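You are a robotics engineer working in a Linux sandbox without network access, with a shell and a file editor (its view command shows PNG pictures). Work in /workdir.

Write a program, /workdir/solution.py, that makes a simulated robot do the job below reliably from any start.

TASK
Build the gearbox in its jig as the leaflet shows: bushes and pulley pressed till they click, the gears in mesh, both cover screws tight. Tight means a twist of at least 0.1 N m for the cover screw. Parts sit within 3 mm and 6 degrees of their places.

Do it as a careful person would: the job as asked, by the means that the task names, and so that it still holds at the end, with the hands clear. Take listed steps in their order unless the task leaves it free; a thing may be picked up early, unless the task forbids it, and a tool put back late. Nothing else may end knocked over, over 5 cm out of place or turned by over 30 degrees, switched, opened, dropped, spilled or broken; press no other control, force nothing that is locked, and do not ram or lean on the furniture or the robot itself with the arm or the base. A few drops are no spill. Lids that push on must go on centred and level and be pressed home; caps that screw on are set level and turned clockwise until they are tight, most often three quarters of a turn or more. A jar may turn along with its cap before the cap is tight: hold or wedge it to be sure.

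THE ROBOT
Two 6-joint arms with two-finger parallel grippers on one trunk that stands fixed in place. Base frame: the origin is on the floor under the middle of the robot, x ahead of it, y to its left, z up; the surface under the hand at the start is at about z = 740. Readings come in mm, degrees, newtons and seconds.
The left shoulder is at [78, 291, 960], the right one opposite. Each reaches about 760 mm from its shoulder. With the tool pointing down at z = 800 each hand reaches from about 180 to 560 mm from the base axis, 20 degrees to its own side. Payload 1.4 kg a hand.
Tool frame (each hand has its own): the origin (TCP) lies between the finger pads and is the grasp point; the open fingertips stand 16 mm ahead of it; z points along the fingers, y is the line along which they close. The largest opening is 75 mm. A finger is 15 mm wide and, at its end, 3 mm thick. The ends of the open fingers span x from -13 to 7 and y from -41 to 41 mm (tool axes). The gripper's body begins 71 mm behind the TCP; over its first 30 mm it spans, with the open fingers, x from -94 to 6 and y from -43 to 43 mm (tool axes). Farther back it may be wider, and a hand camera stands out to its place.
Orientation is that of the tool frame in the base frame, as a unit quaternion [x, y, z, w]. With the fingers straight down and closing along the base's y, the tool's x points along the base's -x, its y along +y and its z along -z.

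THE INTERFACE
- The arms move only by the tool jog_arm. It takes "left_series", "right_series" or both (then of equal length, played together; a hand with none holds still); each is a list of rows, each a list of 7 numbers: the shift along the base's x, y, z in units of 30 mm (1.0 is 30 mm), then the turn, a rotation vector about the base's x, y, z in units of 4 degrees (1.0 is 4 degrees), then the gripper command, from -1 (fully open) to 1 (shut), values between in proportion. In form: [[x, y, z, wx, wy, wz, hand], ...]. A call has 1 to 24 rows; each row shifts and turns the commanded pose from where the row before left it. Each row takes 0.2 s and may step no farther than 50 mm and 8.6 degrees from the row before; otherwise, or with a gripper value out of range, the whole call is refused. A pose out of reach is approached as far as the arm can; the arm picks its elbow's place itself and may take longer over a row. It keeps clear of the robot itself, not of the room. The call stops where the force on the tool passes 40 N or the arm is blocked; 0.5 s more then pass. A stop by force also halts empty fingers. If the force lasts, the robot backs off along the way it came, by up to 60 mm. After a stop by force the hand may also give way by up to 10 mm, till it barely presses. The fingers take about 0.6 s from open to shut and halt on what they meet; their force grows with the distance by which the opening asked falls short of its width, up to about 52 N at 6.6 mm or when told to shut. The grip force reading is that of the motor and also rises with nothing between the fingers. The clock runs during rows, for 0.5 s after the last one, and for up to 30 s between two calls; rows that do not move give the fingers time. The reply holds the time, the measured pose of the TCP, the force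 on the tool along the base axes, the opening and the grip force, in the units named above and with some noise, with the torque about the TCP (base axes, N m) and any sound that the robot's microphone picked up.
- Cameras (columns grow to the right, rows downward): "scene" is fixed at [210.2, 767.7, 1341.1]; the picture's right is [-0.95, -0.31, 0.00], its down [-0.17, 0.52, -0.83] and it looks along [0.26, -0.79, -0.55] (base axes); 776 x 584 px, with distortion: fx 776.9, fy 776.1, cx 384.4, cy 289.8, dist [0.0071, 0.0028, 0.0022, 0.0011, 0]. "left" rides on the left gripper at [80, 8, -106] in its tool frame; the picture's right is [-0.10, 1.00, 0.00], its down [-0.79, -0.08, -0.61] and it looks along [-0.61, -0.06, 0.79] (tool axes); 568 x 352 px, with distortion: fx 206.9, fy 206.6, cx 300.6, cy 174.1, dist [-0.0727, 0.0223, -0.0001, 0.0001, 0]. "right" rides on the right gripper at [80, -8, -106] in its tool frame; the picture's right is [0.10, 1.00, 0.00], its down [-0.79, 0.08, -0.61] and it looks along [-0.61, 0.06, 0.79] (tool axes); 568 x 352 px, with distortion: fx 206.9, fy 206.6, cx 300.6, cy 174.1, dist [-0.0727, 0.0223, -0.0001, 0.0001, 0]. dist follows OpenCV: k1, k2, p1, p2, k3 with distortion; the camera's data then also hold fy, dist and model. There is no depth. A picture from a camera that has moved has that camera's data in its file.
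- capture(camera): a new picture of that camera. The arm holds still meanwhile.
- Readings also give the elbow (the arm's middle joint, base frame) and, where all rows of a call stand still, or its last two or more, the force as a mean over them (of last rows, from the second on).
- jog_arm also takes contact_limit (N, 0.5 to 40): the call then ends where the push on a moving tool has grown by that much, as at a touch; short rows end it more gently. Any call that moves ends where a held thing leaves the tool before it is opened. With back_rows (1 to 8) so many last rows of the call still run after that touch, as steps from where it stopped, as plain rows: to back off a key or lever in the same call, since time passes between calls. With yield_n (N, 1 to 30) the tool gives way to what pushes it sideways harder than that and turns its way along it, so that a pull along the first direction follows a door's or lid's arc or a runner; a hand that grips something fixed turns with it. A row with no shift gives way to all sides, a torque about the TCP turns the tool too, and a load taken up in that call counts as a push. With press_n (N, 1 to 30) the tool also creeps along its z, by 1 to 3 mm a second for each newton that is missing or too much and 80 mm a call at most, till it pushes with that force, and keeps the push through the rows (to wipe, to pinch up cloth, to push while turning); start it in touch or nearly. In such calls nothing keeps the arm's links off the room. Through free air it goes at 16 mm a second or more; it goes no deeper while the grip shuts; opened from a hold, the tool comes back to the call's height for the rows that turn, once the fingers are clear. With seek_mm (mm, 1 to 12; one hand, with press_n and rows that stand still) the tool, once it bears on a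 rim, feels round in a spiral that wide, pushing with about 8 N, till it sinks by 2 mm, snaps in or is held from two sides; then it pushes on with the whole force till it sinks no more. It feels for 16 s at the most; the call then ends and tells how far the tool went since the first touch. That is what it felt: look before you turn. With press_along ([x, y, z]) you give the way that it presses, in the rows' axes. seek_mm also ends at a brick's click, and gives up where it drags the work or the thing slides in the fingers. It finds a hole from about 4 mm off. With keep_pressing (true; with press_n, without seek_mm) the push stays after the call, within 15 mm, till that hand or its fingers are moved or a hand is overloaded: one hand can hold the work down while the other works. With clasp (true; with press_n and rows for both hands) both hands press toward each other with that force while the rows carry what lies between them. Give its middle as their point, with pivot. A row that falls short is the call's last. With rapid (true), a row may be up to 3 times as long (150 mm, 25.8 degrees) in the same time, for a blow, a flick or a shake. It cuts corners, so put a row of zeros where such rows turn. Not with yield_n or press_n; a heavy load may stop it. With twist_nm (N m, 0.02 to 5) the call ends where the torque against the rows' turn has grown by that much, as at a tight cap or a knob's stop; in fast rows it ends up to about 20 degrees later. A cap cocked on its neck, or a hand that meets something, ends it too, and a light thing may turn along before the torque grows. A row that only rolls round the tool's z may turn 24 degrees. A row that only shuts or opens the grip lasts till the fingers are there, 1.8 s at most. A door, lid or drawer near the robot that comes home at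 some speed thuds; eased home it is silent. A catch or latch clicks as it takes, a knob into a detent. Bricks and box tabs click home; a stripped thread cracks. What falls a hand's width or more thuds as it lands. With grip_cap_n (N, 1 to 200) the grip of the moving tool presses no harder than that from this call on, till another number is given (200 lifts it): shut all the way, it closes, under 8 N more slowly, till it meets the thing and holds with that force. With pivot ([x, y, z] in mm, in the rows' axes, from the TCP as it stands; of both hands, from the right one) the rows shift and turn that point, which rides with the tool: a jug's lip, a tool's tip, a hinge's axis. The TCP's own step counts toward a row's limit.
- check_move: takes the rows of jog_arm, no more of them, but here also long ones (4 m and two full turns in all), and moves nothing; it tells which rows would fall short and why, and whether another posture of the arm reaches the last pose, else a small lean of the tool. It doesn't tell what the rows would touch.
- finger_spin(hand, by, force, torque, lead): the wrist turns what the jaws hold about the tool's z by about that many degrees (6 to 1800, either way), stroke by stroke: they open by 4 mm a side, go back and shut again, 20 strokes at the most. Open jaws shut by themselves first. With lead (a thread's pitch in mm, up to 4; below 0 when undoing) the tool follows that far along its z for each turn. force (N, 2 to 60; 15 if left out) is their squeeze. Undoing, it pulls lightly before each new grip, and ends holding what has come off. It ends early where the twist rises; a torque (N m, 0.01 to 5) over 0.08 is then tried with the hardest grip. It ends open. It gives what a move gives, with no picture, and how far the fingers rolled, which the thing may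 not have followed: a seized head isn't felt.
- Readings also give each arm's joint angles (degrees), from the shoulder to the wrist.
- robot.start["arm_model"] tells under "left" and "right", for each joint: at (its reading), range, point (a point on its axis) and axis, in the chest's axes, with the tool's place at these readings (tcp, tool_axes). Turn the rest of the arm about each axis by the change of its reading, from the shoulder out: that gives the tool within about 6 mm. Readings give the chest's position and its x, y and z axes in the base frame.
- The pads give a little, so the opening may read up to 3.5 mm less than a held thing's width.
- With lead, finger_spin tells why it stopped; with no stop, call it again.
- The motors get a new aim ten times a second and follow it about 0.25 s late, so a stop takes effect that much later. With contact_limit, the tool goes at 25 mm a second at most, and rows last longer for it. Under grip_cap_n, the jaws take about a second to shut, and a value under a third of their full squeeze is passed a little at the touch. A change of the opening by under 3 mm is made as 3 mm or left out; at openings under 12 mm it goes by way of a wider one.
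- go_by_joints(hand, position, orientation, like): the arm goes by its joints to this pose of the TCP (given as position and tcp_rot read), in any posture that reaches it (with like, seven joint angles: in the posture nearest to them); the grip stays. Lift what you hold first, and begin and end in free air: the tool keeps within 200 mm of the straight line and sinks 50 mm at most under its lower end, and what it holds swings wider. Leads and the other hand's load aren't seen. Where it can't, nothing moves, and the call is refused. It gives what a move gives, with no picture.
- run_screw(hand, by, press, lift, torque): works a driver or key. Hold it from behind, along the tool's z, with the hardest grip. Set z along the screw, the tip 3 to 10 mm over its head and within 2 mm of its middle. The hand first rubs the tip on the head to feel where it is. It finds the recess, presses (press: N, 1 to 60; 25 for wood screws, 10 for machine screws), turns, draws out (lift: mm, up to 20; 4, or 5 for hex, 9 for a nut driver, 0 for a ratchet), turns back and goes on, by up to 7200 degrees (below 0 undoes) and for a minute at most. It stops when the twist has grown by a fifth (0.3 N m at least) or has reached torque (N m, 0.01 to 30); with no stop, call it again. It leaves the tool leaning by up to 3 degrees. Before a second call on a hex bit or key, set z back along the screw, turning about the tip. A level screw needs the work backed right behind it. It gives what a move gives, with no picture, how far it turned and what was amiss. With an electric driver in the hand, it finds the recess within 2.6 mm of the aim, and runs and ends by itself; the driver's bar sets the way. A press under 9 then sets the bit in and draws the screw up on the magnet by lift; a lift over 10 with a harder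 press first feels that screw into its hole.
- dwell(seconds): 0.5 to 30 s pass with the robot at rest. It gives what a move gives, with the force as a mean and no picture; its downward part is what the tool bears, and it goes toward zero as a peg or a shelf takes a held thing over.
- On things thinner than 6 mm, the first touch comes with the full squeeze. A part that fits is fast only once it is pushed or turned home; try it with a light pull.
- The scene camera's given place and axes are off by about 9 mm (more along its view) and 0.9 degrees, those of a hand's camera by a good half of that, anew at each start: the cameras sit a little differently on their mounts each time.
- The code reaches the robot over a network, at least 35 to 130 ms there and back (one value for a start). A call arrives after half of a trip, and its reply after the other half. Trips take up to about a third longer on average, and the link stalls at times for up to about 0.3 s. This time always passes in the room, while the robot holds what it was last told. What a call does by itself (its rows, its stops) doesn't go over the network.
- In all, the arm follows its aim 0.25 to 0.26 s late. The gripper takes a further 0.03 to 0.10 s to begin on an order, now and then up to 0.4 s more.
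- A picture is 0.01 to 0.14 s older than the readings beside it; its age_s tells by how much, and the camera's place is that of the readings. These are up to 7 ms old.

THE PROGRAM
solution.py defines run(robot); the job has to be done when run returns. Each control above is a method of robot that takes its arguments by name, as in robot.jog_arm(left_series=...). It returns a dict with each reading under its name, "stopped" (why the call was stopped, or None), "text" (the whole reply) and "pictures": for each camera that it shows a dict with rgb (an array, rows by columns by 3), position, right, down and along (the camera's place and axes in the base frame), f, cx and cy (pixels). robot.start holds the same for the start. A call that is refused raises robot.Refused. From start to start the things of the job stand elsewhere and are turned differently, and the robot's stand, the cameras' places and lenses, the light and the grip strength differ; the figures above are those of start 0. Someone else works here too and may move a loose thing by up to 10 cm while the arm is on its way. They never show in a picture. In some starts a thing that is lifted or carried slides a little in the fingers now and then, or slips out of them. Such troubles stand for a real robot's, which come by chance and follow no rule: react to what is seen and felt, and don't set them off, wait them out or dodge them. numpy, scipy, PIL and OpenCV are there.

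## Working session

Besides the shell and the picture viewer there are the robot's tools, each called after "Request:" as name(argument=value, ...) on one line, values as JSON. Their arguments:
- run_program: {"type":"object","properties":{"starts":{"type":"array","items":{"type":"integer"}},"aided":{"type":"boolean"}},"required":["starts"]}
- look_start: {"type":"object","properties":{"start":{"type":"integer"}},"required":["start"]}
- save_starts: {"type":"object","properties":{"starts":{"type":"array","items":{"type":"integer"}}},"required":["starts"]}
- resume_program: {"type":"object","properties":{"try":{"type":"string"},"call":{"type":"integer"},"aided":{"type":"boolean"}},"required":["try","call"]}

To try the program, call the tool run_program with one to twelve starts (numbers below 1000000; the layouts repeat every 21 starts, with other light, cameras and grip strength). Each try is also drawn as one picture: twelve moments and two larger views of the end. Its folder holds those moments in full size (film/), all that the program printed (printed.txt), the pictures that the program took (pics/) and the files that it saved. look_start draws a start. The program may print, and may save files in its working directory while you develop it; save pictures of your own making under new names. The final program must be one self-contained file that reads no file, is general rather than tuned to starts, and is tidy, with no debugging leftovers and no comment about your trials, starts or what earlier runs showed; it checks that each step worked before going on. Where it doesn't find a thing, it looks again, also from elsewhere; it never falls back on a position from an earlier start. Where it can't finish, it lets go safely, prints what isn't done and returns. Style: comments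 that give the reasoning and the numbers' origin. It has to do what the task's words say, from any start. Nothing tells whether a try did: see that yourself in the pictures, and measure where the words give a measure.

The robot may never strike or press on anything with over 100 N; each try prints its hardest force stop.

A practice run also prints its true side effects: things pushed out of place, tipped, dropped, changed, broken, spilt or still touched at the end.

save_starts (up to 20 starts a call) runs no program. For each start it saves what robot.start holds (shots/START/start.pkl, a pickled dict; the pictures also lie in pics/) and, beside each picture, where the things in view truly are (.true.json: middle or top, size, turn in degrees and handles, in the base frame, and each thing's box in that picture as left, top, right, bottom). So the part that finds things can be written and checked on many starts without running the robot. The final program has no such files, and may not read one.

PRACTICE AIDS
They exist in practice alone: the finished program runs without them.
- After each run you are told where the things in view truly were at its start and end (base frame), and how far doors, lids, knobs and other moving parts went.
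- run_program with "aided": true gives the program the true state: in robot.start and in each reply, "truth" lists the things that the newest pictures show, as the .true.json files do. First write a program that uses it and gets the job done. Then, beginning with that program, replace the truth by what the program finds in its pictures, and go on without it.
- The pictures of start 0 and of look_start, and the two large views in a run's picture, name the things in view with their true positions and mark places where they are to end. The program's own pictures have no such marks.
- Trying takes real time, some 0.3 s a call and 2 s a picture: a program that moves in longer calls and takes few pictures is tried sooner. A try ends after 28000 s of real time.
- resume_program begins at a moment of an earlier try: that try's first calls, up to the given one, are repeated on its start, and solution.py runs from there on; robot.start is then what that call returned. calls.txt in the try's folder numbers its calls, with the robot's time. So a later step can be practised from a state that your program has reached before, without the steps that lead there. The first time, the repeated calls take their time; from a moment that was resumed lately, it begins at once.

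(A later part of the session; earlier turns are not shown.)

```bash
cd /workdir && cat src/a_base.py src/b_kin.py src/c_shapes.py src/d_colours.py
```

```text
import functools
import itertools

import cv2
import numpy as np
from scipy.spatial import ConvexHull
from scipy.spatial.transform import Rotation

# Lengths are mm, angles degrees, forces N. A pose is a 4 x 4 matrix.
TABLE = 740.0                       # height of the bench top, from the robot's description
UP = np.array([0.0, 0.0, 1.0])
SIDES = ("left", "right")
OTHER = {"left": "right", "right": "left"}


class Failed(Exception):
    """A step did not work; the message says what was seen or felt."""


# ---------------------------------------------------------------- poses

def pose(at=(0, 0, 0), rot=None):
    T = np.eye(4)
    T[:3, 3] = at
    if rot is not None:
        T[:3, :3] = rot
    return T


def turn(vector):
    """Rotation matrix of a rotation vector in degrees."""
    return cv2.Rodrigues(np.radians(np.asarray(vector, float)))[0]


def turn_of(R):
    """Rotation vector in degrees of a rotation matrix."""
    return Rotation.from_matrix(R[:3, :3]).as_rotvec(degrees=True)


def upright(x, y, z, yaw=0.0):
    return pose((x, y, z), turn((0, 0, yaw)))


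def inverse(T):
    return pose(-T[:3, :3].T @ T[:3, 3], T[:3, :3].T)


def apply(T, points):
    return np.asarray(points, float) @ T[:3, :3].T + T[:3, 3]


def shifted(T, by):
    return pose(T[:3, 3] + by, T[:3, :3])


def nudged(T, step):
    """T after a shift step[:3] and a turn step[3:] about its own origin, both in base axes."""
    return pose(T[:3, 3] + step[:3], turn(step[3:]) @ T[:3, :3])


def step_between(A, B):
    """The step with which nudged() takes A to B."""
    return np.r_[B[:3, 3] - A[:3, 3], turn_of(B[:3, :3] @ A[:3, :3].T)]


def norm(v):
    return np.sqrt(np.sum(np.square(v), axis=-1))


def unit(v):
    return v / np.maximum(norm(v), 1e-9)[..., None]


def heading(v):
    return np.degrees(np.arctan2(v[1], v[0]))


def wrap(angle, period=360.0):
    return (angle + period / 2) % period - period / 2


def lean(T):
    """Angle between a pose's z axis and the vertical."""
    return np.degrees(np.arccos(np.clip(T[2, 2], -1, 1)))


def tool_axes(yaw, pitch):
    """Fingers down and closing level. They point `pitch` degrees outward, away from the
    hand camera, in the compass direction `yaw`."""
    return turn((0, 0, yaw)) @ turn((0, 180 - pitch, 0))
from a_base import *
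# ---------------------------------------------------------------- kinematics

# Link lengths and limits as robot.start["arm_model"] gives them. Joint angles are counted so that
# both arms share one formula: swing, shoulder, elbow, wrist pitch, wrist side tilt, roll.
BASES = {"left": np.array([60.1, 300.0, 960.0]), "right": np.array([60.1, -300.0, 960.0])}
SHOULDER_OUT, UPPER_ARM, WRIST_LINK = 20.0, 264.0, 74.0
FOREARM, FOREARM_BEND = np.hypot(245.0, 60.0), np.arctan2(60.0, 245.0)
WRIST_IN_TOOL = np.array([-44.0, 0.0, -166.3])
LOWEST = np.array([-148.0, -88.0, 2.0, -88.0, -88.0, -118.0])
HIGHEST = np.array([148.0, 118.0, 175.0, 88.0, 88.0, 118.0])


def forward(side, joints):
    """The tool's pose, and a point on and the direction of each joint's axis."""
    swing, shoulder, elbow, pitch, tilt, roll = joints
    plane = turn((0, 0, swing))
    out, across = plane[:, 0], plane[:, 1]
    points = [BASES[side], BASES[side] + SHOULDER_OUT * out]
    for length, from_up in ((UPPER_ARM, np.radians(shoulder)),
                            (FOREARM, np.radians(shoulder + elbow) - FOREARM_BEND),
                            (WRIST_LINK, np.radians(shoulder + elbow + pitch))):
        points.append(points[-1] + length * (np.sin(from_up) * out + np.cos(from_up) * UP))
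    wrist = plane @ turn((0, shoulder + elbow + pitch - 180, 0))
    R = wrist @ turn((tilt, 0, 0)) @ turn((0, 0, roll)) @ np.diag([-1.0, 1.0, -1.0])
    axes = [UP, across, across, across, wrist[:, 0], -R[:, 2]]
    return pose(points[-1] - R @ WRIST_IN_TOOL, R), np.array(points + points[-1:]), np.array(axes)


def joints_for(side, T):
    """Joint angles for one or many tool poses, and how many degrees they have to spare.

    The last two axes meet in the arm's plane, so the solution is closed. A pose beyond the
    stretched arm gets a negative spare, as does one beyond a joint's stop."""
    R = T[..., :3, :3]
    wrist = T[..., :3, 3] + R @ WRIST_IN_TOOL - BASES[side]
    swing = np.arctan2(wrist[..., 1], wrist[..., 0])
    out, across = np.stack([np.cos(swing), np.sin(swing), 0 * swing], -1), np.stack([-np.sin(swing), np.cos(swing), 0 * swing], -1)
    z = R[..., 2]
    tilt = np.arcsin(np.clip(np.sum(z * across, -1), -1, 1))
    from_up = np.arctan2(np.sum(z * out, -1), z[..., 2]) % (2 * np.pi)
    roll = np.arctan2(-np.sum(R[..., 0] * across, -1), np.sum(R[..., 1] * across, -1))
    a = norm(wrist[..., :2]) - SHOULDER_OUT - WRIST_LINK * np.sin(from_up)
    b = wrist[..., 2] - WRIST_LINK * np.cos(from_up)
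    cosine = (a * a + b * b - UPPER_ARM ** 2 - FOREARM ** 2) / (2 * UPPER_ARM * FOREARM)
    bend = np.arccos(np.clip(cosine, -1, 1))
    shoulder = np.arctan2(a, b) - np.arctan2(FOREARM * np.sin(bend), UPPER_ARM + FOREARM * np.cos(bend))
    elbow = bend + FOREARM_BEND
    joints = np.degrees(np.stack([swing, shoulder, elbow, from_up - shoulder - elbow, tilt, roll], -1))
    spare = np.minimum(joints - LOWEST, HIGHEST - joints).min(-1)
    # Near full stretch a degree of bend is worth little reach, so count 1.5 mm of reach as a degree.
    return joints, np.minimum(spare, (UPPER_ARM + FOREARM - np.hypot(a, b)) / 1.5)


def spare_at(joints):
    """Degrees to spare at these joint angles; the elbow counts from the stretched arm."""
    span = np.sqrt(UPPER_ARM ** 2 + FOREARM ** 2 + 2 * UPPER_ARM * FOREARM * np.cos(np.radians(joints[2]) - FOREARM_BEND))
    return min(np.minimum(joints - LOWEST, HIGHEST - joints).min(), (UPPER_ARM + FOREARM - span) / 1.5)
from a_base import *
# ---------------------------------------------------------------- shapes

(GREEN, WHITE, BROWN, BLACK, BRASS, RED, BLUE, CREAM, STEEL, GLASS, UNKNOWN) = range(11)


class Block:
    """A convex solid of one material: the hull of some corners, its edges rounded by `bevel`."""

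    def __init__(self, corners, material, bevel=0.0, outlined=True):
        corners = np.asarray(corners, float)
        hull = ConvexHull(corners)
        self.material, self.bevel, self.corners = material, bevel, corners[hull.vertices]
        self.planes = np.unique(hull.equations.round(4), axis=0)
        self.middle = (corners.min(0) + corners.max(0)) / 2
        self.reach = norm(corners - self.middle).max()
        self.edges = []
        for face, near in enumerate(hull.neighbors if outlined else ()):
            for other in near[near > face]:
                n1, n2 = hull.equations[[face, other], :3]
                if n1 @ n2 < 0.999:
                    a, b = corners[np.intersect1d(hull.simplices[face], hull.simplices[other])]
                    self.edges.append((a, b, n1, n2))

    def outline(self, eye, spacing):
        """Points and tangents along the edges that part the solid from what is behind it."""
        for a, b, n1, n2 in self.edges:
            if (n1 @ (eye - a)) * (n2 @ (eye - a)) >= 0:
                continue
            length = norm(b - a)
            count = max(1, int(length / spacing((a + b) / 2)))
            margin = min(0.3, (1.0 + self.bevel) / length)
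            share = margin + (1 - 2 * margin) * (np.arange(count) + 0.5) / count
            points = a + share[:, None] * (b - a)
            along = (b - a) / length
            # The outline of a rounded edge runs round the centre line of the rounding.
            out = unit(np.cross(along, points - eye))
            out *= np.sign(out @ (n1 + n2))[:, None]
            points = points + self.bevel * (out - (n1 + n2) / (1 + n1 @ n2))
            yield points, np.tile(along, (count, 1))


class Round(Block):
    """A cylinder or cone about the z axis through `at`."""

    def __init__(self, z0, z1, r0, material, r1=None, at=(0, 0), bevel=0.0):
        self.ends = ((z0, r0), (z1, r0 if r1 is None else r1))
        self.at = np.array([*at, 0.0])
        rim = circle(np.arange(16) * np.pi / 8)
        super().__init__(np.vstack([self.at + r * 1.01 * rim + z * UP for z, r in self.ends]),
                         material, bevel, outlined=False)

    def outline(self, eye, spacing):
        (z0, r0), (z1, r1) = self.ends
        eye, b = eye - self.at, self.bevel
        slope = (r1 - r0) / (z1 - z0)
        # The side faces the eye between two tangent lines, `half` either way of its bearing.
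        bearing = np.arctan2(eye[1], eye[0])
        half = np.arccos(np.clip((r0 + slope * (eye[2] - z0)) / max(norm(eye[:2]), 1e-6), -1, 1))
        step = spacing(self.middle)
        if 0 < half < np.pi:
            count = max(2, int((z1 - z0) / step))
            z = z0 + b + (z1 - z0 - 2 * b) * (np.arange(count) + 0.5) / count
            for radial in circle(bearing + np.array([-half, half])):
                points = (r0 + slope * (z - z0))[:, None] * radial + z[:, None] * UP
                yield points + self.at, np.tile(unit(UP + slope * radial), (count, 1))
        for z, r, outward in ((z0, r0, -1), (z1, r1, 1)):
            count = max(12, int(2 * np.pi * r / step))
            angles = np.arange(count) * 2 * np.pi / count
            side_seen = np.abs(wrap(angles - bearing, 2 * np.pi)) < half
            angles = angles[side_seen != (outward * (eye[2] - z) > 0)]
            radial, along = circle(angles), circle(angles + np.pi / 2)
            points = (r - b) * radial + (z - outward * b) * UP
            out = unit(np.cross(along, points - eye))
            out *= np.sign(np.sum(out * (radial + outward * UP), axis=1))[:, None]
            yield points + b * out + self.at, along


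def circle(angles):
    return np.stack([np.cos(angles), np.sin(angles), np.zeros_like(angles)], axis=-1)


def box(xs, ys, zs, material, bevel=0.0):
    return Block(list(itertools.product(xs, ys, zs)), material, bevel)


class Thing:
    """Solids that move together. `bores` lists round holes as (x, y, z of the mouth, radius)."""

    def __init__(self, name, solids, T=None, bores=()):
        self.name, self.solids, self.T, self.bores = name, solids, T, bores
        corners = np.vstack([s.corners for s in solids])
        self.low, self.high = corners.min(0), corners.max(0)
        self.middle = (self.low + self.high) / 2
        self.reach = norm(corners - self.middle).max()

    @property
    def at(self):
        return self.T[:3, 3]


def near_ray(origin, rays, middle, reach):
    """Which unit rays pass through a ball."""
    gap = middle - origin
    along = rays @ gap
    return (gap @ gap - along ** 2 < reach ** 2) & (along > -reach)


def cast(origin, rays, things):
    """For unit rays from one point: the distance, material and number of the first thing hit."""
    depth = np.full(len(rays), 1e6)
    material = np.full(len(rays), UNKNOWN)
    owner = np.full(len(rays), -1)
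    for number, thing in enumerate(things):
        close = np.flatnonzero(near_ray(origin, rays, apply(thing.T, thing.middle), thing.reach))
        if not len(close):
            continue
        eye, local = apply(inverse(thing.T), origin), rays[close] @ thing.T[:3, :3]
        for solid in thing.solids:
            some = np.flatnonzero(near_ray(eye, local, solid.middle, solid.reach))
            if not len(some):
                continue
            rate = local[some] @ solid.planes[:, :3].T
            rate[np.abs(rate) < 1e-9] = 1e-9
            crossing = -(solid.planes[:, :3] @ eye + solid.planes[:, 3]) / rate
            enter = np.where(rate < 0, crossing, -1e9).max(1)
            leave = np.where(rate > 0, crossing, 1e9).min(1)
            hit = (enter < leave) & (enter > 0) & (enter < depth[close[some]])
            index = close[some[hit]]
            depth[index], material[index], owner[index] = enter[hit], solid.material, number
    return depth, material, owner
from c_shapes import *
# bootstrap colours
PROTO={GREEN:[(60,110,78),(40,70,50)],WHITE:[(190,188,178),(120,122,115)],BROWN:[(115,65,40),(65,38,22)],BLACK:[(55,55,58),(25,27,27)],BRASS:[(190,160,70),(70,70,20),(45,50,18)],
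RED:[(150,25,25),(80,18,18)],BLUE:[(50,95,160),(25,50,90)],CREAM:[(215,205,165),(110,100,70)],STEEL:[(130,140,125),(70,90,72),(220,220,215)],GLASS:[(90,120,120)]}
def feats(rgb,table):
    c=np.log((rgb+8.)/(np.array(table)+8.))
    return np.stack([c[...,0]-c[...,1],c[...,2]-c[...,1],c.mean(-1)],-1)
def table_colour(rgb):
    p=rgb[::4,::4].reshape(-1,3).astype(np.float32)
    g=np.log((p[:,1]+8)/(p[:,0]+8))+0.5*np.log((p[:,1]+8)/(p[:,2]+8))
    return np.median(p[g>=np.percentile(g,85)],0)
def classify(rgb):
    f=feats(rgb.astype(np.float32),table_colour(rgb)).astype(np.float32)
    L=np.zeros(rgb.shape[:2]+(11,),np.float32)
    for k,ps in PROTO.items():
        for p in ps:
            m=feats(np.array(p,float),(56,108,76))
            s=np.array([0.12,0.12,0.35])*(1.6 if k in(RED,BLUE,BRASS) else 1)
            L[...,k]=np.maximum(L[...,k],1/(1+(((f-m)/s)**2).sum(-1)/4)**3)
    L/=L.max(-1,keepdims=True)+1e-6
    colour=np.sqrt(rgb.astype(np.float32)/table_colour(rgb).mean())
    colour=colour+1.0*(colour-colour.mean(-1,keepdims=True))
    return colour.astype(np.float32),L
```

```bash
cd /workdir && cat src/e_vision.py src/f_world.py
```

```text
from c_shapes import *
from d_colours import *
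# ---------------------------------------------------------------- pictures and model fitting

class View:
    """One picture with the pose T of its camera (x right, y down, z along the view)."""

    def __init__(self, picture, side=None):
        self.side, self.rgb = side, picture["rgb"]
        self.height, self.width = self.rgb.shape[:2]
        self.focal = np.array([picture["f"], picture.get("fy", picture["f"])])
        self.centre = np.array([picture["cx"], picture["cy"]])
        self.dist = np.array(picture.get("dist", np.zeros(5)), float)
        axes = np.array([picture["right"], picture["down"], picture["along"]]).T
        self.given = pose(picture["position"], Rotation.from_matrix(axes).as_matrix())
        self.T = self.given.copy()
        self.colour, self.likely = classify(self.rgb)

    @property
    def eye(self):
        return self.T[:3, 3]

    def project(self, points):
        """Pixels of base-frame points; those behind or far beside the lens land far outside."""
        local = (np.atleast_2d(points) - self.eye) @ self.T[:3, :3]
        depth = np.maximum(local[:, 2], 0.4 * norm(local[:, :2]) + 1e-6)
        x, y = local[:, 0] / depth, local[:, 1] / depth
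        k1, k2, p1, p2, k3 = self.dist
        rr = x * x + y * y
        gain = 1 + rr * (k1 + rr * (k2 + rr * k3))
        bent = np.stack([x * gain + 2 * p1 * x * y + p2 * (rr + 2 * x * x),
                         y * gain + 2 * p2 * x * y + p1 * (rr + 2 * y * y)], axis=1)
        return bent * self.focal + self.centre

    def rays(self, pixels):
        flat = (np.atleast_2d(pixels) - self.centre) / self.focal
        flat = cv2.undistortPointsIter(flat[:, None], np.eye(3), self.dist, None, None,
                                       (cv2.TERM_CRITERIA_COUNT, 12, 0))[:, 0]
        return unit(np.c_[flat, np.ones(len(flat))]) @ self.T[:3, :3].T

    def on_level(self, pixels, z):
        """Where the pixels' rays meet the level plane at height z."""
        rays = self.rays(pixels)
        return self.eye + rays * ((z - self.eye[2]) / np.minimum(rays[:, 2], -1e-3))[:, None]

    def shows(self, pixels, margin=0):
        return ((pixels >= margin) & (pixels <= np.array([self.width, self.height]) - 1 - margin)).all(-1)

    def slopes(self, points):
        """Pixels per mm that each point moves along the base axes: n x 2 x 3."""
        here = self.project(points)
        return np.stack([(self.project(points + 0.01 * axis) - here) / 0.01 for axis in np.eye(3)], axis=2)


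def sample(image, pixels):
    pixels = pixels.astype(np.float32)
    return cv2.remap(image, pixels[..., 0], pixels[..., 1], cv2.INTER_CUBIC, borderMode=cv2.BORDER_REPLICATE)


class Edges:
    """The outline points of some things that a view should show, given all the things there are."""

    def __init__(self, view, things, scene, spacing=2.5):
        self.view = view
        points, tangents, owners, bevels = [np.zeros((0, 3))], [np.zeros((0, 3))], [np.zeros(0, int)], [np.zeros(0)]
        for thing in things:
            eye = apply(inverse(thing.T), view.eye)
            for solid in thing.solids:
                for p, t in solid.outline(eye, lambda at: spacing * norm(at - eye) / view.focal[0]):
                    points.append(apply(thing.T, p))
                    tangents.append(t @ thing.T[:3, :3].T)
                    owners.append(np.full(len(p), scene.index(thing)))
                    bevels.append(np.full(len(p), solid.bevel))
        points, tangents, owners = np.vstack(points), np.vstack(tangents), np.concatenate(owners)
        pixels = view.project(points)
        keep = view.shows(pixels, 4)
        self.points, self.pixels, self.owners = points[keep], pixels[keep], owners[keep]
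        along = unit(view.project(self.points + 0.1 * tangents[keep]) - self.pixels)
        self.normals = along[:, ::-1] * [1, -1]
        self.sides = np.zeros((len(self.points), 2), int)
        if not len(self.points):
            return
        # Probe 1.5 pixels to either side: an edge counts where two materials meet, one of them
        # this thing's, and nothing else stands in front.
        distance = norm(self.points - view.eye)
        wide = 1.5 + 0.5 * np.concatenate(bevels)[keep] * view.focal[0] / distance
        probes = self.pixels + np.array([-wide, wide])[..., None] * self.normals
        depth, material, owner = (a.reshape(2, -1) for a in cast(view.eye, view.rays(probes.reshape(-1, 2)), scene))
        mine = owner == self.owners
        slack = 3 + 0.04 * distance
        hidden = ((depth < distance - np.where(mine, 2.5 * slack, slack)).any(0))
        self.sides = material.T
        self.keep(mine.any(0) & ~hidden & (material[0] != material[1]))

    def keep(self, which):
        for name in ("points", "pixels", "normals", "sides", "owners"):
            setattr(self, name, getattr(self, name)[which])

    def __len__(self):
        return len(self.points)

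    def agreement(self, pixels):
        """How well (0 to 1) the two materials flank each edge, were it at these pixels (... x n x 2)."""
        view, product = self.view, 1.0
        for column, sign in enumerate((-1, 1)):
            u, v = np.moveaxis(np.rint(pixels + sign * 1.8 * self.normals).astype(int), -1, 0)
            u, v = u.clip(0, view.width - 1), v.clip(0, view.height - 1)
            own = view.likely[v, u, self.sides[:, column]]
            rival = view.likely[v, u, self.sides[:, 1 - column]]
            product = product * np.where(self.sides[:, column] == UNKNOWN, 1 - rival, own * (1 - 0.7 * rival))
        return np.sqrt(product)

    def measure(self, reach):
        """Search `reach` pixels across each edge. Gives the pixels found and their weights."""
        steps = np.arange(-reach - 2, reach + 2.01, 0.5)
        line = self.pixels + steps[:, None, None] * self.normals
        colour = sample(self.view.colour, line)
        change = norm(colour[2:] - colour[:-2])
        contrast = norm(colour[4:] - colour[:-4])[2:-2]
        fits = self.agreement(line[4:-4])
        score = fits * change[3:-3] / (change[3:-3] + 0.15) * np.exp(-0.3 * (steps[4:-4, None] / reach) ** 2)
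        n, best = np.arange(len(self)), score.argmax(0)
        # The edge lies where the colour changes fastest from the one side's to the other's.
        direction = unit(colour[best + 7, n] - colour[best + 1, n])
        near = best + 4 + np.arange(-3, 4)[:, None]
        rate = np.sum((colour[near + 1, n] - colour[near - 1, n]) * direction, axis=2)
        top = rate[1:-1].argmax(0) + 1
        before, peak, after = rate[top - 1, n], rate[top, n], rate[top + 1, n]
        fine = np.clip(0.5 * (before - after) / np.minimum(before - 2 * peak + after, -1e-6), -1, 1)
        offset = steps[best + 4] + 0.5 * (top - 3 + fine)
        weight = fits[best, n] * np.clip(contrast[best, n] / 0.25, 0, 1)
        return self.pixels + offset[:, None] * self.normals, np.where(weight > 0.15, weight, 0.0)


EDGE_NOISE = 0.5        # pixels; neighbouring edge points err together, so more than one point's scatter


def edge_rows(edges, found, points, about):
    """Misses in pixels of edge points now at `points`, and their change with a nudge about `about`."""
    miss = np.sum((found - edges.view.project(points)) * edges.normals, axis=1)
    slope = np.einsum("ni,nij->nj", edges.normals, edges.view.slopes(points))
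    return miss, np.c_[slope, np.radians(np.cross(points - about, slope))]


def robust(miss, weight, reach):
    return weight / (1 + (miss / (0.25 + 0.17 * reach)) ** 2) ** 2 / EDGE_NOISE ** 2


def searches(start):
    """Search widths in pixels, narrowing from `start`."""
    return [r for r in (20, 12, 7, 4) if r < 1.4 * start] + [2.5, 1.5]


def swing_view(view, landmarks, scene, spread):
    """Turn a view's camera, by up to `spread` degrees each way, to where the landmarks match best."""
    edges = Edges(view, landmarks, scene, 5)
    if len(edges) < 10:
        return
    rows = np.radians(np.cross((edges.points - view.eye)[:, None], view.slopes(edges.points)))
    steps = np.linspace(-spread, spread, 2 * int(np.ceil(spread / 0.7)) + 1)
    turns = np.array(list(itertools.product(steps, repeat=3)))
    turns = turns[norm(turns) <= 1.1 * spread]
    scores = [edges.agreement(edges.pixels - np.einsum("nij,kj->kni", rows, some)).sum(1) for some in np.array_split(turns, 8)]
    view.T = nudged(view.T, np.r_[0, 0, 0, turns[np.concatenate(scores).argmax()]])


def fit_view(view, landmarks, scene, prior, spread, start=4, nearest=-np.inf):
    """Move a view's camera till the landmarks' outlines match. The camera is expected at `prior`
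    with the covariance `spread`; scene() lists all things that may hide the landmarks.

    Gives what the picture alone says (a stiffness and a pull at the pose found) and how many
    of how many edge points match."""
    stiffness = np.linalg.inv(spread)
    seen, matched, expected = np.zeros((6, 6)), 0, 0
    for reach in searches(start):
        edges = Edges(view, landmarks, scene(), 2.5 if reach < 4 else 4)
        edges.keep(edges.points[:, 2] > nearest)
        if len(edges) < 6:
            break
        found, weight = edges.measure(reach)
        for _ in range(4):
            miss, rows = edge_rows(edges, found, edges.points, view.eye)
            w = robust(miss, weight, reach)
            seen = (rows.T * w) @ rows
            view.T = nudged(view.T, np.linalg.solve(seen + stiffness, stiffness @ step_between(view.T, prior) - (rows.T * w) @ miss))
        matched, expected = int(np.sum((np.abs(miss) < 1) & (weight > 0))), len(edges)
    return seen, stiffness @ step_between(prior, view.T), matched, expected


def fit_thing(thing, sightings, spread, start=4):
    """Move a thing till its outline matches in all sightings, each a view and the things it shows.

    spread is the covariance of a nudge from the pose it has now. Gives the new covariance and
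    the share of the outline that matches."""
    prior, stiffness = thing.T.copy(), np.linalg.inv(spread)
    normal, matched, expected = stiffness, 0, 0
    for reach in searches(start):
        measured = []
        for view, scene in sightings:
            edges = Edges(view, [thing], scene, 1.5 if thing.reach < 40 else 2.5)
            if len(edges) > 3:
                measured.append((edges, apply(inverse(thing.T), edges.points), *edges.measure(reach)))
        for _ in range(4):
            normal, wish, matched, expected = stiffness, stiffness @ step_between(thing.T, prior), 0, 0
            for edges, local, found, weight in measured:
                miss, rows = edge_rows(edges, found, apply(thing.T, local), thing.at)
                w = robust(miss, weight, reach) * (0.6 if thing.reach < 40 else 1)
                normal, wish = normal + (rows.T * w) @ rows, wish + (rows.T * w) @ miss
                matched, expected = matched + np.sum((np.abs(miss) < 1) & (weight > 0)), expected + len(edges)
            thing.T = nudged(thing.T, np.linalg.solve(normal, wish))
    return np.linalg.inv(normal), matched / max(expected, 8)


def spread_of(R=np.eye(3), shift=(0, 0, 0), turns=(0, 0, 0)):
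    """Covariance of a nudge whose standard deviations are given along the axes R."""
    axes = np.kron(np.eye(2), R[:3, :3])
    return axes @ np.diag(np.maximum(np.r_[shift, turns], 0.01) ** 2) @ axes.T
from c_shapes import *
# ---------------------------------------------------------------- the kit, the bench and the hands

def jig_stop(inner, outer, span, swap):
    slope = np.sign(inner) * 2.0
    corners = [(x, y, z) for y in span for x, z in
               ((inner, 10), (outer, 10), (outer, 17), (inner + slope, 17), (inner, 15))]
    return Block([(y, x, z) if swap else (x, y, z) for x, y, z in corners], BROWN)


def fixtures(jig):
    """The bench and what is screwed to it or belongs to the other kit, placed from the jig's middle."""
    plate = [box((-48, 48), (-95, 95), (0, 10), WHITE, 1.8)]
    for a in (-1, 1):
        plate.append(jig_stop(a * 72.6, a * 84.5, (-18, 18), True))
        for b in (-1, 1):
            plate.append(jig_stop(a * 30.1, a * 42, (b * 44.1, b * 66), False))
            plate.append(Round(10, 11.6, 2.9, BLACK, at=(a * 40, b * 87)))
    solids = {
        "bench": [box((-238, 500), (-900, 315), (-30, 0), GREEN)],
        "jig": plate,
        "rack": [box((-174.7, -5.3), (-216.9, -183.1), (0, 17.5), BROWN), box((-190, 10), (-210, -190), (0, 4), UNKNOWN)],
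        "holder": [box((43.2, 76.8), (-166.8, -133.2), (0, 31), BROWN), box((50, 70), (-181, -119), (0, 4), UNKNOWN)],
        "driver": [Round(31, 52, 3, UNKNOWN, at=(60, -150)), Round(48, 112, 13, UNKNOWN, at=(60, -150))],
        "other kit": [box((-175, -45), (-330, -294), (0, 52), UNKNOWN), box((-175, -45), (-398, -362), (0, 46), UNKNOWN),
                      box((-164, -108), (-322, -302), (50, 130), UNKNOWN), box((-75, -53), (-348, -276), (50, 112), UNKNOWN),
                      box((-165, -55), (-390, -370), (40, 106), UNKNOWN), box((-15, 25), (-340, -280), (0, 45), UNKNOWN),
                      box((-200, 40), (-720, -410), (0, 44), UNKNOWN)],
        "leaflets": [Block([(143, -176, 0), (188, 257, 0), (280, -190, 275), (325, 243, 275), (400, -203, 0), (445, 230, 0)], UNKNOWN),
                     Block([(108, -320, 0), (108, -750, 0), (245, -320, 275), (245, -750, 275), (370, -320, 0), (370, -750, 0)], UNKNOWN)],
    }
    return {name: Thing(name, parts, upright(*jig, TABLE)) for name, parts in solids.items()}


def case_solids():
    ends = [box((s * 58, s * 72), (-29.5, 29.5), (0, 26), BLACK, 1.5) for s in (-1, 1)]
    sides = [box((-72, 72), (s * 25.5, s * 29.5), (0, 26), BLACK, 1.5) for s in (-1, 1)]
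    return ends + sides + [box((-60, 60), (-26, 26), (0, 8), BLACK)]


SHAPES = {
    "case": case_solids,
    "cover": lambda: [box((-72, 72), (-29.5, 29.5), (0, 23), GLASS, 1.0)],
    "bush": lambda: [Round(0, 6, 5.8, BRASS), Round(6, 14, 7.2, BRASS, bevel=0.3)],
    "stepped shaft": lambda: [Round(0, 48, 4, STEEL), Round(48, 60, 3, STEEL)],
    "short shaft": lambda: [Round(0, 46, 4, STEEL)],
    "black shaft": lambda: [Round(0, 66, 4, BLACK)],
    "cream gear": lambda: [Round(0, 8, 23.6, CREAM), Round(8, 26, 10.2, CREAM)],
    "pinion": lambda: [Round(0, 8, 10.2, BRASS), Round(8, 26, 6.8, BRASS)],
    "spacer": lambda: [Round(0, 9, 6.7, RED, bevel=0.3)],
    "blue gear": lambda: [Round(0, 8, 23.6, BLUE), Round(8, 17, 8, BLUE)],
    "screw": lambda: [Round(0, 30, 2.5, STEEL), Round(30, 33.5, 5, STEEL, bevel=1.0)],
    "pulley": lambda: [Round(0, 2.5, 15.9, RED), Round(2.5, 11.5, 12, RED), Round(11.5, 14, 15.9, RED)],
}

# Cross-sections of a finger in the tool frame, measured in pictures from the other hand: z, the x of
# its front and back edges, and how far the inner and the outer face lie from the pad at these edges.
FINGER = ((16, 4.2, -5.3, 0.3, 2.4, 0.3, 1.9), (13.5, 7, -8.3, 0, 2.1, 0, 2.1), (-11, 7.2, -32.5, 0.55, 6, 1.55, 4),
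          (-34, 7.5, -55, 2.5, 14.4, 3.5, 8), (-58, 8, -80, 3, 23, 4, 18))


def camera_mount(side):
    """The hand camera's nominal pose in the tool frame, from the robot's description."""
    mirror = 1 if side == "left" else -1
    along = unit(np.array([-0.609, -0.061 * mirror, 0.791]))
    right = unit(np.cross(along, UP)) * 1.0
    return pose((80, 8 * mirror, -106), np.array([right, np.cross(along, right), along]).T)


def finger_solids(opening, material=UNKNOWN):
    solids = []
    for sign in (-1, 1):
        rings = [[(x, sign * (opening / 2 + y), z) for x, y in zip((front, front, back, back), faces)]
                 for z, front, back, *faces in FINGER]
        solids += [Block(a + b, material) for a, b in zip(rings, rings[1:])]
    return solids


@functools.cache
def hand_solids(side, opening, whole=True):
    mount = camera_mount(side)
    camera = apply(mount, list(itertools.product((-14, 14), (-14, 14), (-28, -0.5))))
    in_view = finger_solids(opening) + [
        box((-94, 8), (-45, 45), (-101, -66), UNKNOWN),
        box((-84, 9), (-opening / 2 - 26, opening / 2 + 26), (-74, -56), UNKNOWN)]
    behind = [Round(-195, -101, 33, UNKNOWN, at=(-44, 0)), Block(camera, UNKNOWN),
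              box((-12, 80), (mount[1, 3] - 8, mount[1, 3] + 8), (-150, -118), UNKNOWN)]
    return in_view + behind if whole else in_view


def surface_points(solids, spacing):
    """Points over the solids' faces and on all their corners; spacing(middle of a solid) says how close."""
    points = []
    for solid in solids:
        step, some = spacing(solid.middle), []
        for a, b, c in solid.corners[ConvexHull(solid.corners).simplices]:
            n = int(np.ceil(max(norm(a - b), norm(b - c), norm(a - c)) / step))
            i, j = np.triu_indices(n + 1)
            some.append(a + np.outer(i, b - a) / n + np.outer(n - j, c - a) / n)
        some = np.vstack([solid.corners, *some])
        first = np.unique(np.rint(some / (0.8 * step)), axis=0, return_index=True)[1]
        points += [some[first], solid.corners[:8 if len(solid.corners) <= 16 else 0]]
    return np.vstack(points)


def gap_to(points, thing, beyond=60.0):
    """For each point, its distance to the thing's nearest solid (a little less near edges),
    or `beyond` where it is farther than that."""
    gap = np.zeros(len(points)) + beyond
    local = apply(inverse(thing.T), points)
    close = np.flatnonzero(np.maximum(thing.low - local, local - thing.high).max(1) < beyond)
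    if len(close):
        local = local[close]
        gap[close] = np.min([gap[close]] + [(local @ s.planes[:, :3].T + s.planes[:, 3]).max(1) for s in thing.solids], axis=0)
    return gap


class Part(Thing):
    """A loose part of the kit. It is `sure` while its pose is known well enough to steer by."""

    def __init__(self, name, T):
        super().__init__(name, SHAPES[name](), T)
        self.skin = surface_points(self.solids, lambda middle: 6 if self.reach > 20 else 4)
        self.sure = False
```

```bash
cd /workdir && cat src/g_arm.py src/h_cell.py src/i_plan.py
```

```text
from b_kin import *
from f_world import *
# ---------------------------------------------------------------- the arms

def gravity_load(T, points, axes):
    """Torque in N m on each joint, from rough masses (kg) of upper arm, forearm, wrist and gripper."""
    weights = [(2, (points[1] + points[2]) / 2, 1.5), (3, (points[2] + points[3]) / 2, 1.0),
               (4, (points[3] + points[4]) / 2, 0.4), (6, apply(T, (-36, 0, -106)), 1.0)]
    torque = np.zeros(6)
    for carried_by, at, mass in weights:
        arm = at - points[:carried_by]
        torque[:carried_by] += 9.81e-3 * mass * (arm[:, 0] * axes[:carried_by, 1] - arm[:, 1] * axes[:carried_by, 0])
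    return torque


class Calibration:
    """What lies between one arm's readings and its true pose, learnt from its camera's pictures.

    The rows are: joint offsets, sag per N m of weight, play in the gears, a nudge of the arm's base
    and a nudge of the camera on its mount. Sag, play and the base's tilt are what this make of arm
    measures on average; the spreads are how much one arm differs from the next."""

    USUAL = np.array([[0, 0.6, 0, 0, 0, 0], [0, 0.04, 0.04, 0.4, 0.85, 0], [0.11, 0.02, 0, 0, 0.06, 0.02],
                      [0, 0, 0, 0, -1.05, 0], [0, 0, 0, 0, 0, 0]])
    SPREAD = np.array([[0.8, 0.8, 0.9, 3, 2.2, 2.8], [1e-3, 0.02, 0.04, 0.1, 0.3, 1e-3], [0.03, 0.01, 0.02, 0.02, 0.03, 0.02],
                       [12, 6, 5, 0.3, 0.45, 0.5], [4, 4, 5.5, 0.45, 0.45, 0.45]])
    # What stays unexplained from picture to picture, and between a finger's outline and its model.
    SCATTER = np.diag([0.45, 0.45, 0.3, 0.06, 0.06, 0.09]) ** 2
    FINGER_SCATTER = np.diag([0.3, 0.3, 0.3, 0.3, 0.3, 0.3]) ** 2

    def __init__(self, side):
        self.side, self.values = side, self.USUAL.copy()
        self.covariance = np.diag(self.SPREAD.ravel() ** 2)
        self.sightings, self.finger_sightings = [], []

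    @property
    def base(self):
        return pose(BASES[self.side] + self.values[3, :3], turn(self.values[3, 3:])) @ pose(-BASES[self.side])

    @property
    def mount(self):
        return nudged(camera_mount(self.side), self.values[4])

    def bends(self, joints, play):
        """The three causes of a joint's error, each per unit of its value."""
        return np.array([np.ones(6), gravity_load(*forward(self.side, joints)), -play])

    def tool(self, joints, play):
        return self.base @ forward(self.side, joints + np.sum(self.values[:3] * self.bends(joints, play), 0))[0]

    def joints_for(self, T):
        """The joint readings at which the tool truly has the pose T, and their degrees to spare."""
        joints, spare = joints_for(self.side, inverse(self.base) @ T)
        joints = joints - np.sum(self.values[:3] * self.bends(joints, np.zeros(6)), 0)
        return joints, min(spare + 1.5, spare_at(joints))

    def camera(self, joints, play, bends=None):
        """The camera's true pose and its change with each of the thirty values."""
        bends = self.bends(joints, play) if bends is None else bends
        T, points, axes = forward(self.side, joints + np.sum(self.values[:3] * bends, 0))
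        base = self.base
        T, points, axes = base @ T, apply(base, points), axes @ base[:3, :3].T
        camera = T @ self.mount
        by_joint = np.c_[np.radians(np.cross(axes, camera[:3, 3] - points)), axes].T
        by_base = np.eye(6)
        by_base[:3, 3:] = np.radians(np.cross(np.eye(3), camera[:3, 3] - points[0])).T
        return camera, np.hstack([by_joint * b for b in bends] + [by_base, np.kron(np.eye(2), T[:3, :3])])

    def expect(self, joints, play):
        """Where the camera should be, with the covariance of that."""
        camera, slopes = self.camera(joints, play)
        return camera, slopes @ self.covariance @ slopes.T + self.SCATTER

    def saw_bench(self, joints, play, T, stiffness, pull):
        soften = np.linalg.inv(np.eye(6) + stiffness @ self.SCATTER)
        self.sightings.append((joints, self.bends(joints, play), T, soften @ stiffness, soften @ pull))
        # The first pictures are the most varied, the last ones are nearest to the work in hand.
        self.sightings = self.sightings[:24] + self.sightings[24:][-50:]
        self.solve()

    def saw_fingers(self, T, stiffness, pull):
        soften = np.linalg.inv(np.eye(6) + stiffness @ self.FINGER_SCATTER)
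        self.finger_sightings.append((T, soften @ stiffness, soften @ pull))
        self.solve()

    def solve(self):
        for _ in range(3 if len(self.sightings) < 12 else 1):
            normal = np.diag(self.SPREAD.ravel() ** -2.0)
            wish = normal @ (self.USUAL - self.values).ravel()
            terms = [(*self.camera(joints, None, bends), *rest) for joints, bends, *rest in self.sightings]
            terms += [(self.mount, np.eye(30)[24:], *seen) for seen in self.finger_sightings]
            for expected, slopes, T, stiffness, pull in terms:
                miss = step_between(expected, T)
                weight = 1.0 if len(self.sightings) < 8 else 1 / np.sqrt(1 + miss @ stiffness @ miss / 20)
                normal = normal + weight * slopes.T @ stiffness @ slopes
                wish = wish + weight * slopes.T @ (stiffness @ miss + pull)
            self.covariance = np.linalg.inv(normal)
            self.values = self.values + (self.covariance @ wish).reshape(5, 6)


class Arm:
    """One arm: its readings, its true pose, and moves given as true poses."""

    # Degrees by which friction holds each joint behind its command, measured in free air.
    DRAG = np.array([0.13, 0.4, 0.25, 0.3, 0.28, 0.22])

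    def __init__(self, robot, side):
        self.robot, self.side = robot, side
        self.calibration = Calibration(side)
        self.joints, self.play, self.droop = None, np.zeros(6), np.zeros(6)
        self.held, self.held_at = None, None
        self.note(robot.start)
        self.command, self.grip = self.read.copy(), 1 - self.opening / 37.5

    def note(self, reply):
        self.reply = reply
        reading = lambda name: reply[f"{self.side}_{name}"]
        self.read = pose(reading("position"), Rotation.from_quat(reading("tcp_rot")).as_matrix())
        self.opening, self.force = reading("opening"), np.array(reply.get(f"{self.side}_mean force", reading("force")))
        self.torque = np.array(reading("ft_torque"))
        joints = joints_for(self.side, self.read)[0]
        if self.joints is not None:
            self.play = np.clip(self.play + (joints - self.joints) / 0.15, -1, 1)
        self.joints = joints
        self.place(self.calibration.tool(self.joints, self.play))

    def place(self, T):
        self.T = T
        if self.held:
            self.held.T = self.T @ self.held_at

    @property
    def at(self):
        return self.T[:3, 3]

    def jog(self, commands, opening=None, rest=0, **options):
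        """Send commanded poses, one row each unless it is too long. Gives the last reply."""
        if opening is not None:
            self.grip = 1 - np.clip(opening, 0, 75) / 37.5
        steps, last = [], self.command
        for T in commands:
            step = step_between(last, T)
            count = int(np.ceil(max(norm(step[:3]) / 45, norm(step[3:]) / 8, 1)))
            steps, last = steps + [step / count] * count, T
        steps += [np.zeros(6)] * rest
        for first in range(0, len(steps), 24):
            batch = steps[first:first + 24]
            rows = [[*map(float, step / [30, 30, 30, 4, 4, 4]), float(self.grip)] for step in batch]
            reply = self.robot.jog_arm(**{f"{self.side}_series": rows}, **options)
            self.note(reply)
            for step in batch:
                self.command = nudged(self.command, step)
            if reply["stopped"] or "out of reach" in reply["text"]:
                self.command = self.read.copy()
                break
        return reply

    def follow(self, path, learn=0.0, **options):
        """Run along a row of joint angles, each command led by the joints' drag and droop.

        In free air, the share `learn` of the miss at the end is put down to droop."""
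        commands, last = [], self.joints
        lead = joints_for(self.side, self.command)[0] - self.joints - self.droop
        for joints in path:
            lead = np.clip(lead + 2 * (joints - last), -self.DRAG, self.DRAG)
            commands.append(forward(self.side, joints + lead + self.droop)[0])
            last = joints
        reply = self.jog(commands, **options)
        if not reply["stopped"]:
            self.droop = np.clip(self.droop + learn * (last - self.joints), -1.5, 1.5)
        return reply

    def line(self, T, speed=60.0, **options):
        """Go straight to the true pose T at about `speed` mm a second, slower at both ends."""
        step = step_between(self.T, T)
        rows = max(norm(step[:3]), 3 * norm(step[3:]), 0.1) / (0.2 * speed)
        offset = self.joints - self.calibration.joints_for(self.T)[0]
        shares = eased(rows) if speed > 15 else np.linspace(0, 1, int(np.ceil(rows)) + 1)[1:]
        return self.follow([self.calibration.joints_for(nudged(self.T, step * share))[0] + offset * (1 - share)
                            for share in shares], **options)

    def settle(self, T, within=0.6, upward=1.0, tries=4):
        """Creep to T in free air till the miss is `within` mm sideways and `upward` mm in height."""
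        for _ in range(tries):
            miss = step_between(self.T, T)
            if norm(miss[:2]) < within and abs(miss[2]) < upward and norm(miss[3:]) < 0.8:
                return
            self.line(T, 10 if norm(miss[:3]) < 6 else 40, learn=0.4)

    def set_opening(self, opening, **options):
        return self.jog([], opening, rest=3, **options)


def eased(rows):
    """Shares of a way that would take `rows` rows at full speed, starting and ending gently."""
    speeds = np.r_[0.4, 0.8, np.ones(max(0, int(np.ceil(rows - 2.4)))), 0.7, 0.35, 0.15]
    return np.cumsum(speeds) / speeds.sum()
from e_vision import *
from g_arm import *
# ---------------------------------------------------------------- the workplace: looking and travelling

class Cell:
    """Both arms and all that is known to stand on the bench."""

    def __init__(self, robot):
        self.robot = robot
        self.arms = {side: Arm(robot, side) for side in SIDES}
        self.fixtures, self.parts = {}, []
        self.skins = {}

    @property
    def things(self):
        return [*self.fixtures.values(), *self.parts]

    def landmarks(self):
        return [self.fixtures[name] for name in ("jig", "rack", "holder")] + [p for p in self.parts if p.sure]

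    def scene(self, view):
        """All that a hand camera's view may show, with its own hand where it belongs in the picture."""
        arm = self.arms[view.side]
        tool = view.T @ inverse(arm.calibration.mount)
        if arm.held:
            arm.held.T = tool @ arm.held_at
        return self.things + [Thing("hand", hand_solids(arm.side, arm.opening, False), tool), self.body(self.arms[OTHER[view.side]])]

    def look(self, arm, without=()):
        """Take a picture, find the camera's true pose from it and improve the arm's calibration."""
        view = View(self.robot.capture(camera=arm.side)["pictures"][arm.side], arm.side)
        prior, spread = arm.calibration.expect(arm.joints, arm.play)
        view.T = prior.copy()
        landmarks = [thing for thing in self.landmarks() if thing not in without and thing is not arm.held]
        doubt = np.sqrt(np.diag(spread))
        doubt = doubt[3:].max() + doubt[:3].max() / 4                   # degrees, for things 230 mm away
        if doubt > 1.2:
            swing_view(view, landmarks, self.scene(view), min(2.2 * doubt, 9))
        stiffness, pull, view.matched, expected = fit_view(view, landmarks, lambda: self.scene(view), prior, spread,
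                                                           12 if doubt > 1.2 else 4)
        if view.matched >= max(25, 0.4 * expected):
            arm.calibration.saw_bench(arm.joints, arm.play, view.T, stiffness, pull)
        else:
            view.T, view.matched = prior, 0
        view.surprise = step_between(prior, view.T)
        arm.place(view.T @ inverse(arm.calibration.mount))
        return view

    def sight_fingers(self, arm, view):
        """Find where the camera sits on the hand, from the empty fingers' outline in a view."""
        calibration, kept = arm.calibration, view.T
        fingers = [Thing("fingers", finger_solids(75 if arm.opening > 73 else arm.opening, BLACK), pose())]
        prior, spread = calibration.mount, calibration.covariance[24:, 24:] + calibration.FINGER_SCATTER
        view.T = prior.copy()
        if not calibration.finger_sightings:
            swing_view(view, fingers, fingers, 7)
        stiffness, pull, matched, expected = fit_view(view, fingers, lambda: fingers, prior, spread, 7, nearest=-26)
        if matched > 0.6 * expected:
            calibration.saw_fingers(view.T, stiffness, pull)
        view.T = kept
        return matched / max(expected, 1)

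    def body(self, arm):
        """An arm's hand and forearm as a thing to keep clear of."""
        T, points, _ = forward(arm.side, arm.joints)
        links = apply(inverse(T), np.vstack([np.linspace(points[2], points[3], 4), points[4:5]]))
        return Thing("arm", hand_solids(arm.side, arm.opening) + [box(*[(c - 45, c + 45) for c in p], UNKNOWN) for p in links], arm.T)

    def skin(self, arm, opening):
        """Points on the hand, each with the extra room that it needs: little at the fingertips,
        whose place is known best."""
        key = arm.side, round(opening)
        if key not in self.skins:
            points = surface_points(hand_solids(*key), lambda middle: 4 if middle[2] > -20 else 8 if middle[2] > -55 else 14)
            self.skins[key] = points, np.interp(points[:, 2], (-70, -10), (5, 0))
        return self.skins[key]

    def clearance(self, arm, T, opening, things, carried=None):
        """The least distance from any of the things to the arm with its tool at T, and to the
        points `carried` (in the tool frame)."""
        points, room = self.skin(arm, opening)
        if carried is not None:
            points, room = np.vstack([points, carried]), np.r_[room, np.zeros(len(carried))]
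        joints = forward(arm.side, joints_for(arm.side, T)[0])[1]
        links = np.vstack([np.linspace(joints[2], joints[3], 6), joints[4:5]])
        points, room = np.vstack([apply(T, points), links]), np.r_[room, np.full(len(links), 48.0)]
        return min((gap_to(points, thing, room + 30) - room).min() for thing in things)

    def route(self, arm, T, opening=None, wanted=12.0):
        """Joint angles along a clear way to T, or None. The joints move in step, and in the
        middle of the way the shoulder lifts and the elbow folds as far as is needed."""
        start, goal = arm.joints, arm.calibration.joints_for(T)[0]
        opening = max(arm.opening, opening or 0)
        things = [thing for thing in self.things if thing is not arm.held] + [self.body(self.arms[OTHER[arm.side]])]
        carried = apply(arm.held_at, arm.held.skin) if arm.held else None
        tool = lambda joints: arm.calibration.tool(joints, arm.play)
        ends = [self.clearance(arm, tool(joints), opening, things, carried) - 1.5 for joints in (start, goal)]
        share = np.linspace(0, 1, 41)
        for lift, fold, steep in ((0, 0, 1), (4, 0, 2), (8, 2, 2), (14, 5, 2), (14, 5, 5), (22, 10, 3), (22, 10, 7), (32, 20, 4), (32, 20, 9)):
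            arch = np.minimum(1, steep * np.sin(np.pi * share))[:, None] * [0, -lift, fold, 0, 0, 0]
            onward = np.clip(0.5 + (share - 0.5) * (1 + 0.05 * (steep - 1)), 0, 1)
            path = start + onward[:, None] * (goal - start) + arch
            poses = [tool(joints) for joints in path]
            steps = np.array([step_between(a, b) for a, b in zip(poses, poses[1:])])
            gone = np.r_[0, np.cumsum(np.maximum(norm(steps[:, :3]), 4.5 * norm(steps[:, 3:])) + 1e-6)]
            along = lambda mm: np.array([np.interp(mm, gone, column) for column in path.T]).T
            checks = np.arange(8, gone[-1], 12)
            needs = np.minimum(wanted, np.minimum(ends[0] + checks / 5, ends[1] + (gone[-1] - checks) / 5))
            if all(spare_at(joints) > 0 and self.clearance(arm, tool(joints), opening, things, carried) > need
                   for joints, need in zip(along(checks), needs)):
                return along(eased(gone[-1] / 32) * gone[-1])
        return None

    def travel(self, arm, T, opening=None):
        path = self.route(arm, T, opening)
        if path is None:
            raise Failed("no clear way for the arm")
        reply = arm.follow(path, learn=0.15, opening=opening)
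        if reply["stopped"]:
            raise Failed(f"the {arm.side} arm was stopped on its way: {reply['stopped']}")

    def viewpoints(self, arm, target, distance, elevation, bearing=None):
        """Tool poses from which the camera sees `target` clear of the fingers, best first: from about
        this distance, this many degrees above the level and, if given, looking in this direction."""
        mount, radial = arm.calibration.mount, heading(target - BASES[arm.side])
        axes = np.array([tool_axes(radial + yaw, pitch) for yaw in range(-120, 121, 20) for pitch in range(-42, 51, 7)])
        poses, costs = [], []
        for (u, v), far in itertools.product(((0, -0.3), (0, -0.5), (-0.45, -0.35), (0.45, -0.35)), (1, 1.25, 1.6)):
            rays = axes @ mount[:3, :3] @ unit(np.array([u, v, 1]))
            T = np.tile(np.eye(4), (len(axes), 1, 1))
            T[:, :3, :3], T[:, :3, 3] = axes, target - far * distance * rays - axes @ mount[:3, 3]
            joints, spare = joints_for(arm.side, inverse(arm.calibration.base) @ T)
            cost = (np.abs(np.degrees(np.arcsin(-rays[:, 2])) - elevation) / 12 + 4 * (far - 1) + abs(u) + abs(v)
                    + np.abs(joints - arm.joints).max(1) / 70)
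            if bearing is not None:
                cost += np.abs(wrap(heading(rays.T) - bearing)) / 20
            poses.append(T)
            costs.append(np.where((spare > 6) & (T[:, 2, 3] > TABLE + 35), cost, np.inf))
        poses, costs = np.vstack(poses), np.concatenate(costs)
        things = [thing for thing in self.things if thing is not arm.held]
        for number in np.argsort(costs)[:min(250, np.isfinite(costs).sum())]:
            T = poses[number]
            eye = apply(T, mount[:3, 3])
            blocked = cast(eye, unit(target - eye)[None], things)[0][0] < norm(target - eye) - 30
            if not blocked and self.clearance(arm, T, 75, things) > 16 and self.route(arm, T, 75) is not None:
                yield T

    def peer(self, arm, target, distance=150, elevation=60, bearing=None, without=()):
        """Go and look at a point; None if this arm can't get a view of it."""
        for T in self.viewpoints(arm, np.asarray(target, float), distance, elevation, bearing):
            self.travel(arm, T, None if arm.held else 75)
            return self.look(arm, without)
        return None

    def park(self, arm):
        """Out to the arm's own side, above everything on the bench."""
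        side = 1 if arm.side == "left" else -1
        self.travel(arm, forward(arm.side, np.array([12.0 * side, 0, 95, 72, 0, 0]))[0])
from h_cell import *
# ---------------------------------------------------------------- choosing grasps

# For each upright part: the width where it is held, and how far above its foot the fingers end.
HOLDS = {"case": (59.0, 11.0), "cover": (59.0, 6.0), "bush": (14.4, 7.0), "stepped shaft": (8.0, 30.0),
         "short shaft": (8.0, 27.0), "black shaft": (8.0, 32.0), "cream gear": (20.5, 12.0), "pinion": (13.5, 12.0),
         "spacer": (13.4, 2.5), "blue gear": (16.5, 9.5), "pulley": (31.8, 3.0)}
SLACK = 5.0             # gap between each pad and the part while the hand comes down


def tool_over(point, yaw, pitch):
    """The tool's pose at which the fingers reach down to `point`, the pads' ends right above it."""
    R = tool_axes(yaw, pitch)
    # A fingertip's two corners are rounded by 3 mm about these points.
    lowest = min(R[2] @ corner for corner in ((4, 0, 13), (-3.8, 0, 13))) - 3
    middle = R @ (np.interp(pitch, (-45, -15, 0, 15, 45), (-8, -2.5, 0, 1.5, 2.5)), 0, 12)
    return pose(np.asarray(point) - [middle[0], middle[1], lowest], R)


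class Stop:
    """A pose at which a hand takes or leaves a part, coming straight down by `rise` mm."""

    def __init__(self, cell, arm, T, part, part_T, opening, rise, things):
        self.cell, self.arm, self.T, self.opening, self.rise, self.things = cell, arm, T, opening, rise, things
        self.part, self.part_T = part, part_T
        joints, spare = joints_for(arm.side, inverse(arm.calibration.base) @ np.array([T, shifted(T, rise * UP)]))
        joints = joints - arm.calibration.values[0]
        self.spare = min(spare.min() + 1.5, *map(spare_at, joints))
        # A nearly stretched arm is unsteady, and a wrist far round leaves no room to correct.
        self.least = np.inf if self.spare < 2 else 12 / self.spare + (joints[0, 4] / 70) ** 2 + (joints[0, 5] / 130) ** 2

    def room(self):
        room = self.cell.clearance(self.arm, self.T, self.opening, self.things)
        for height in np.arange(12, self.rise + 6, 12) if room > 0 else ():
            room = min(room, self.cell.clearance(self.arm, shifted(self.T, height * UP), self.opening, self.things))
        return room

    @property
    def cost(self):
        return np.inf if self.least == np.inf or self.room < 1.5 else self.least + 8 / self.room


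def cheapest(stops):
    """The best of many stops, without working out the room of those that can't win."""
    best, lowest = None, np.inf
    for stop in sorted(stops, key=lambda stop: stop.least):
        if stop.least + 0.6 >= lowest:
            break
        if stop.cost < lowest:
            best, lowest = stop, stop.cost
    return best
```

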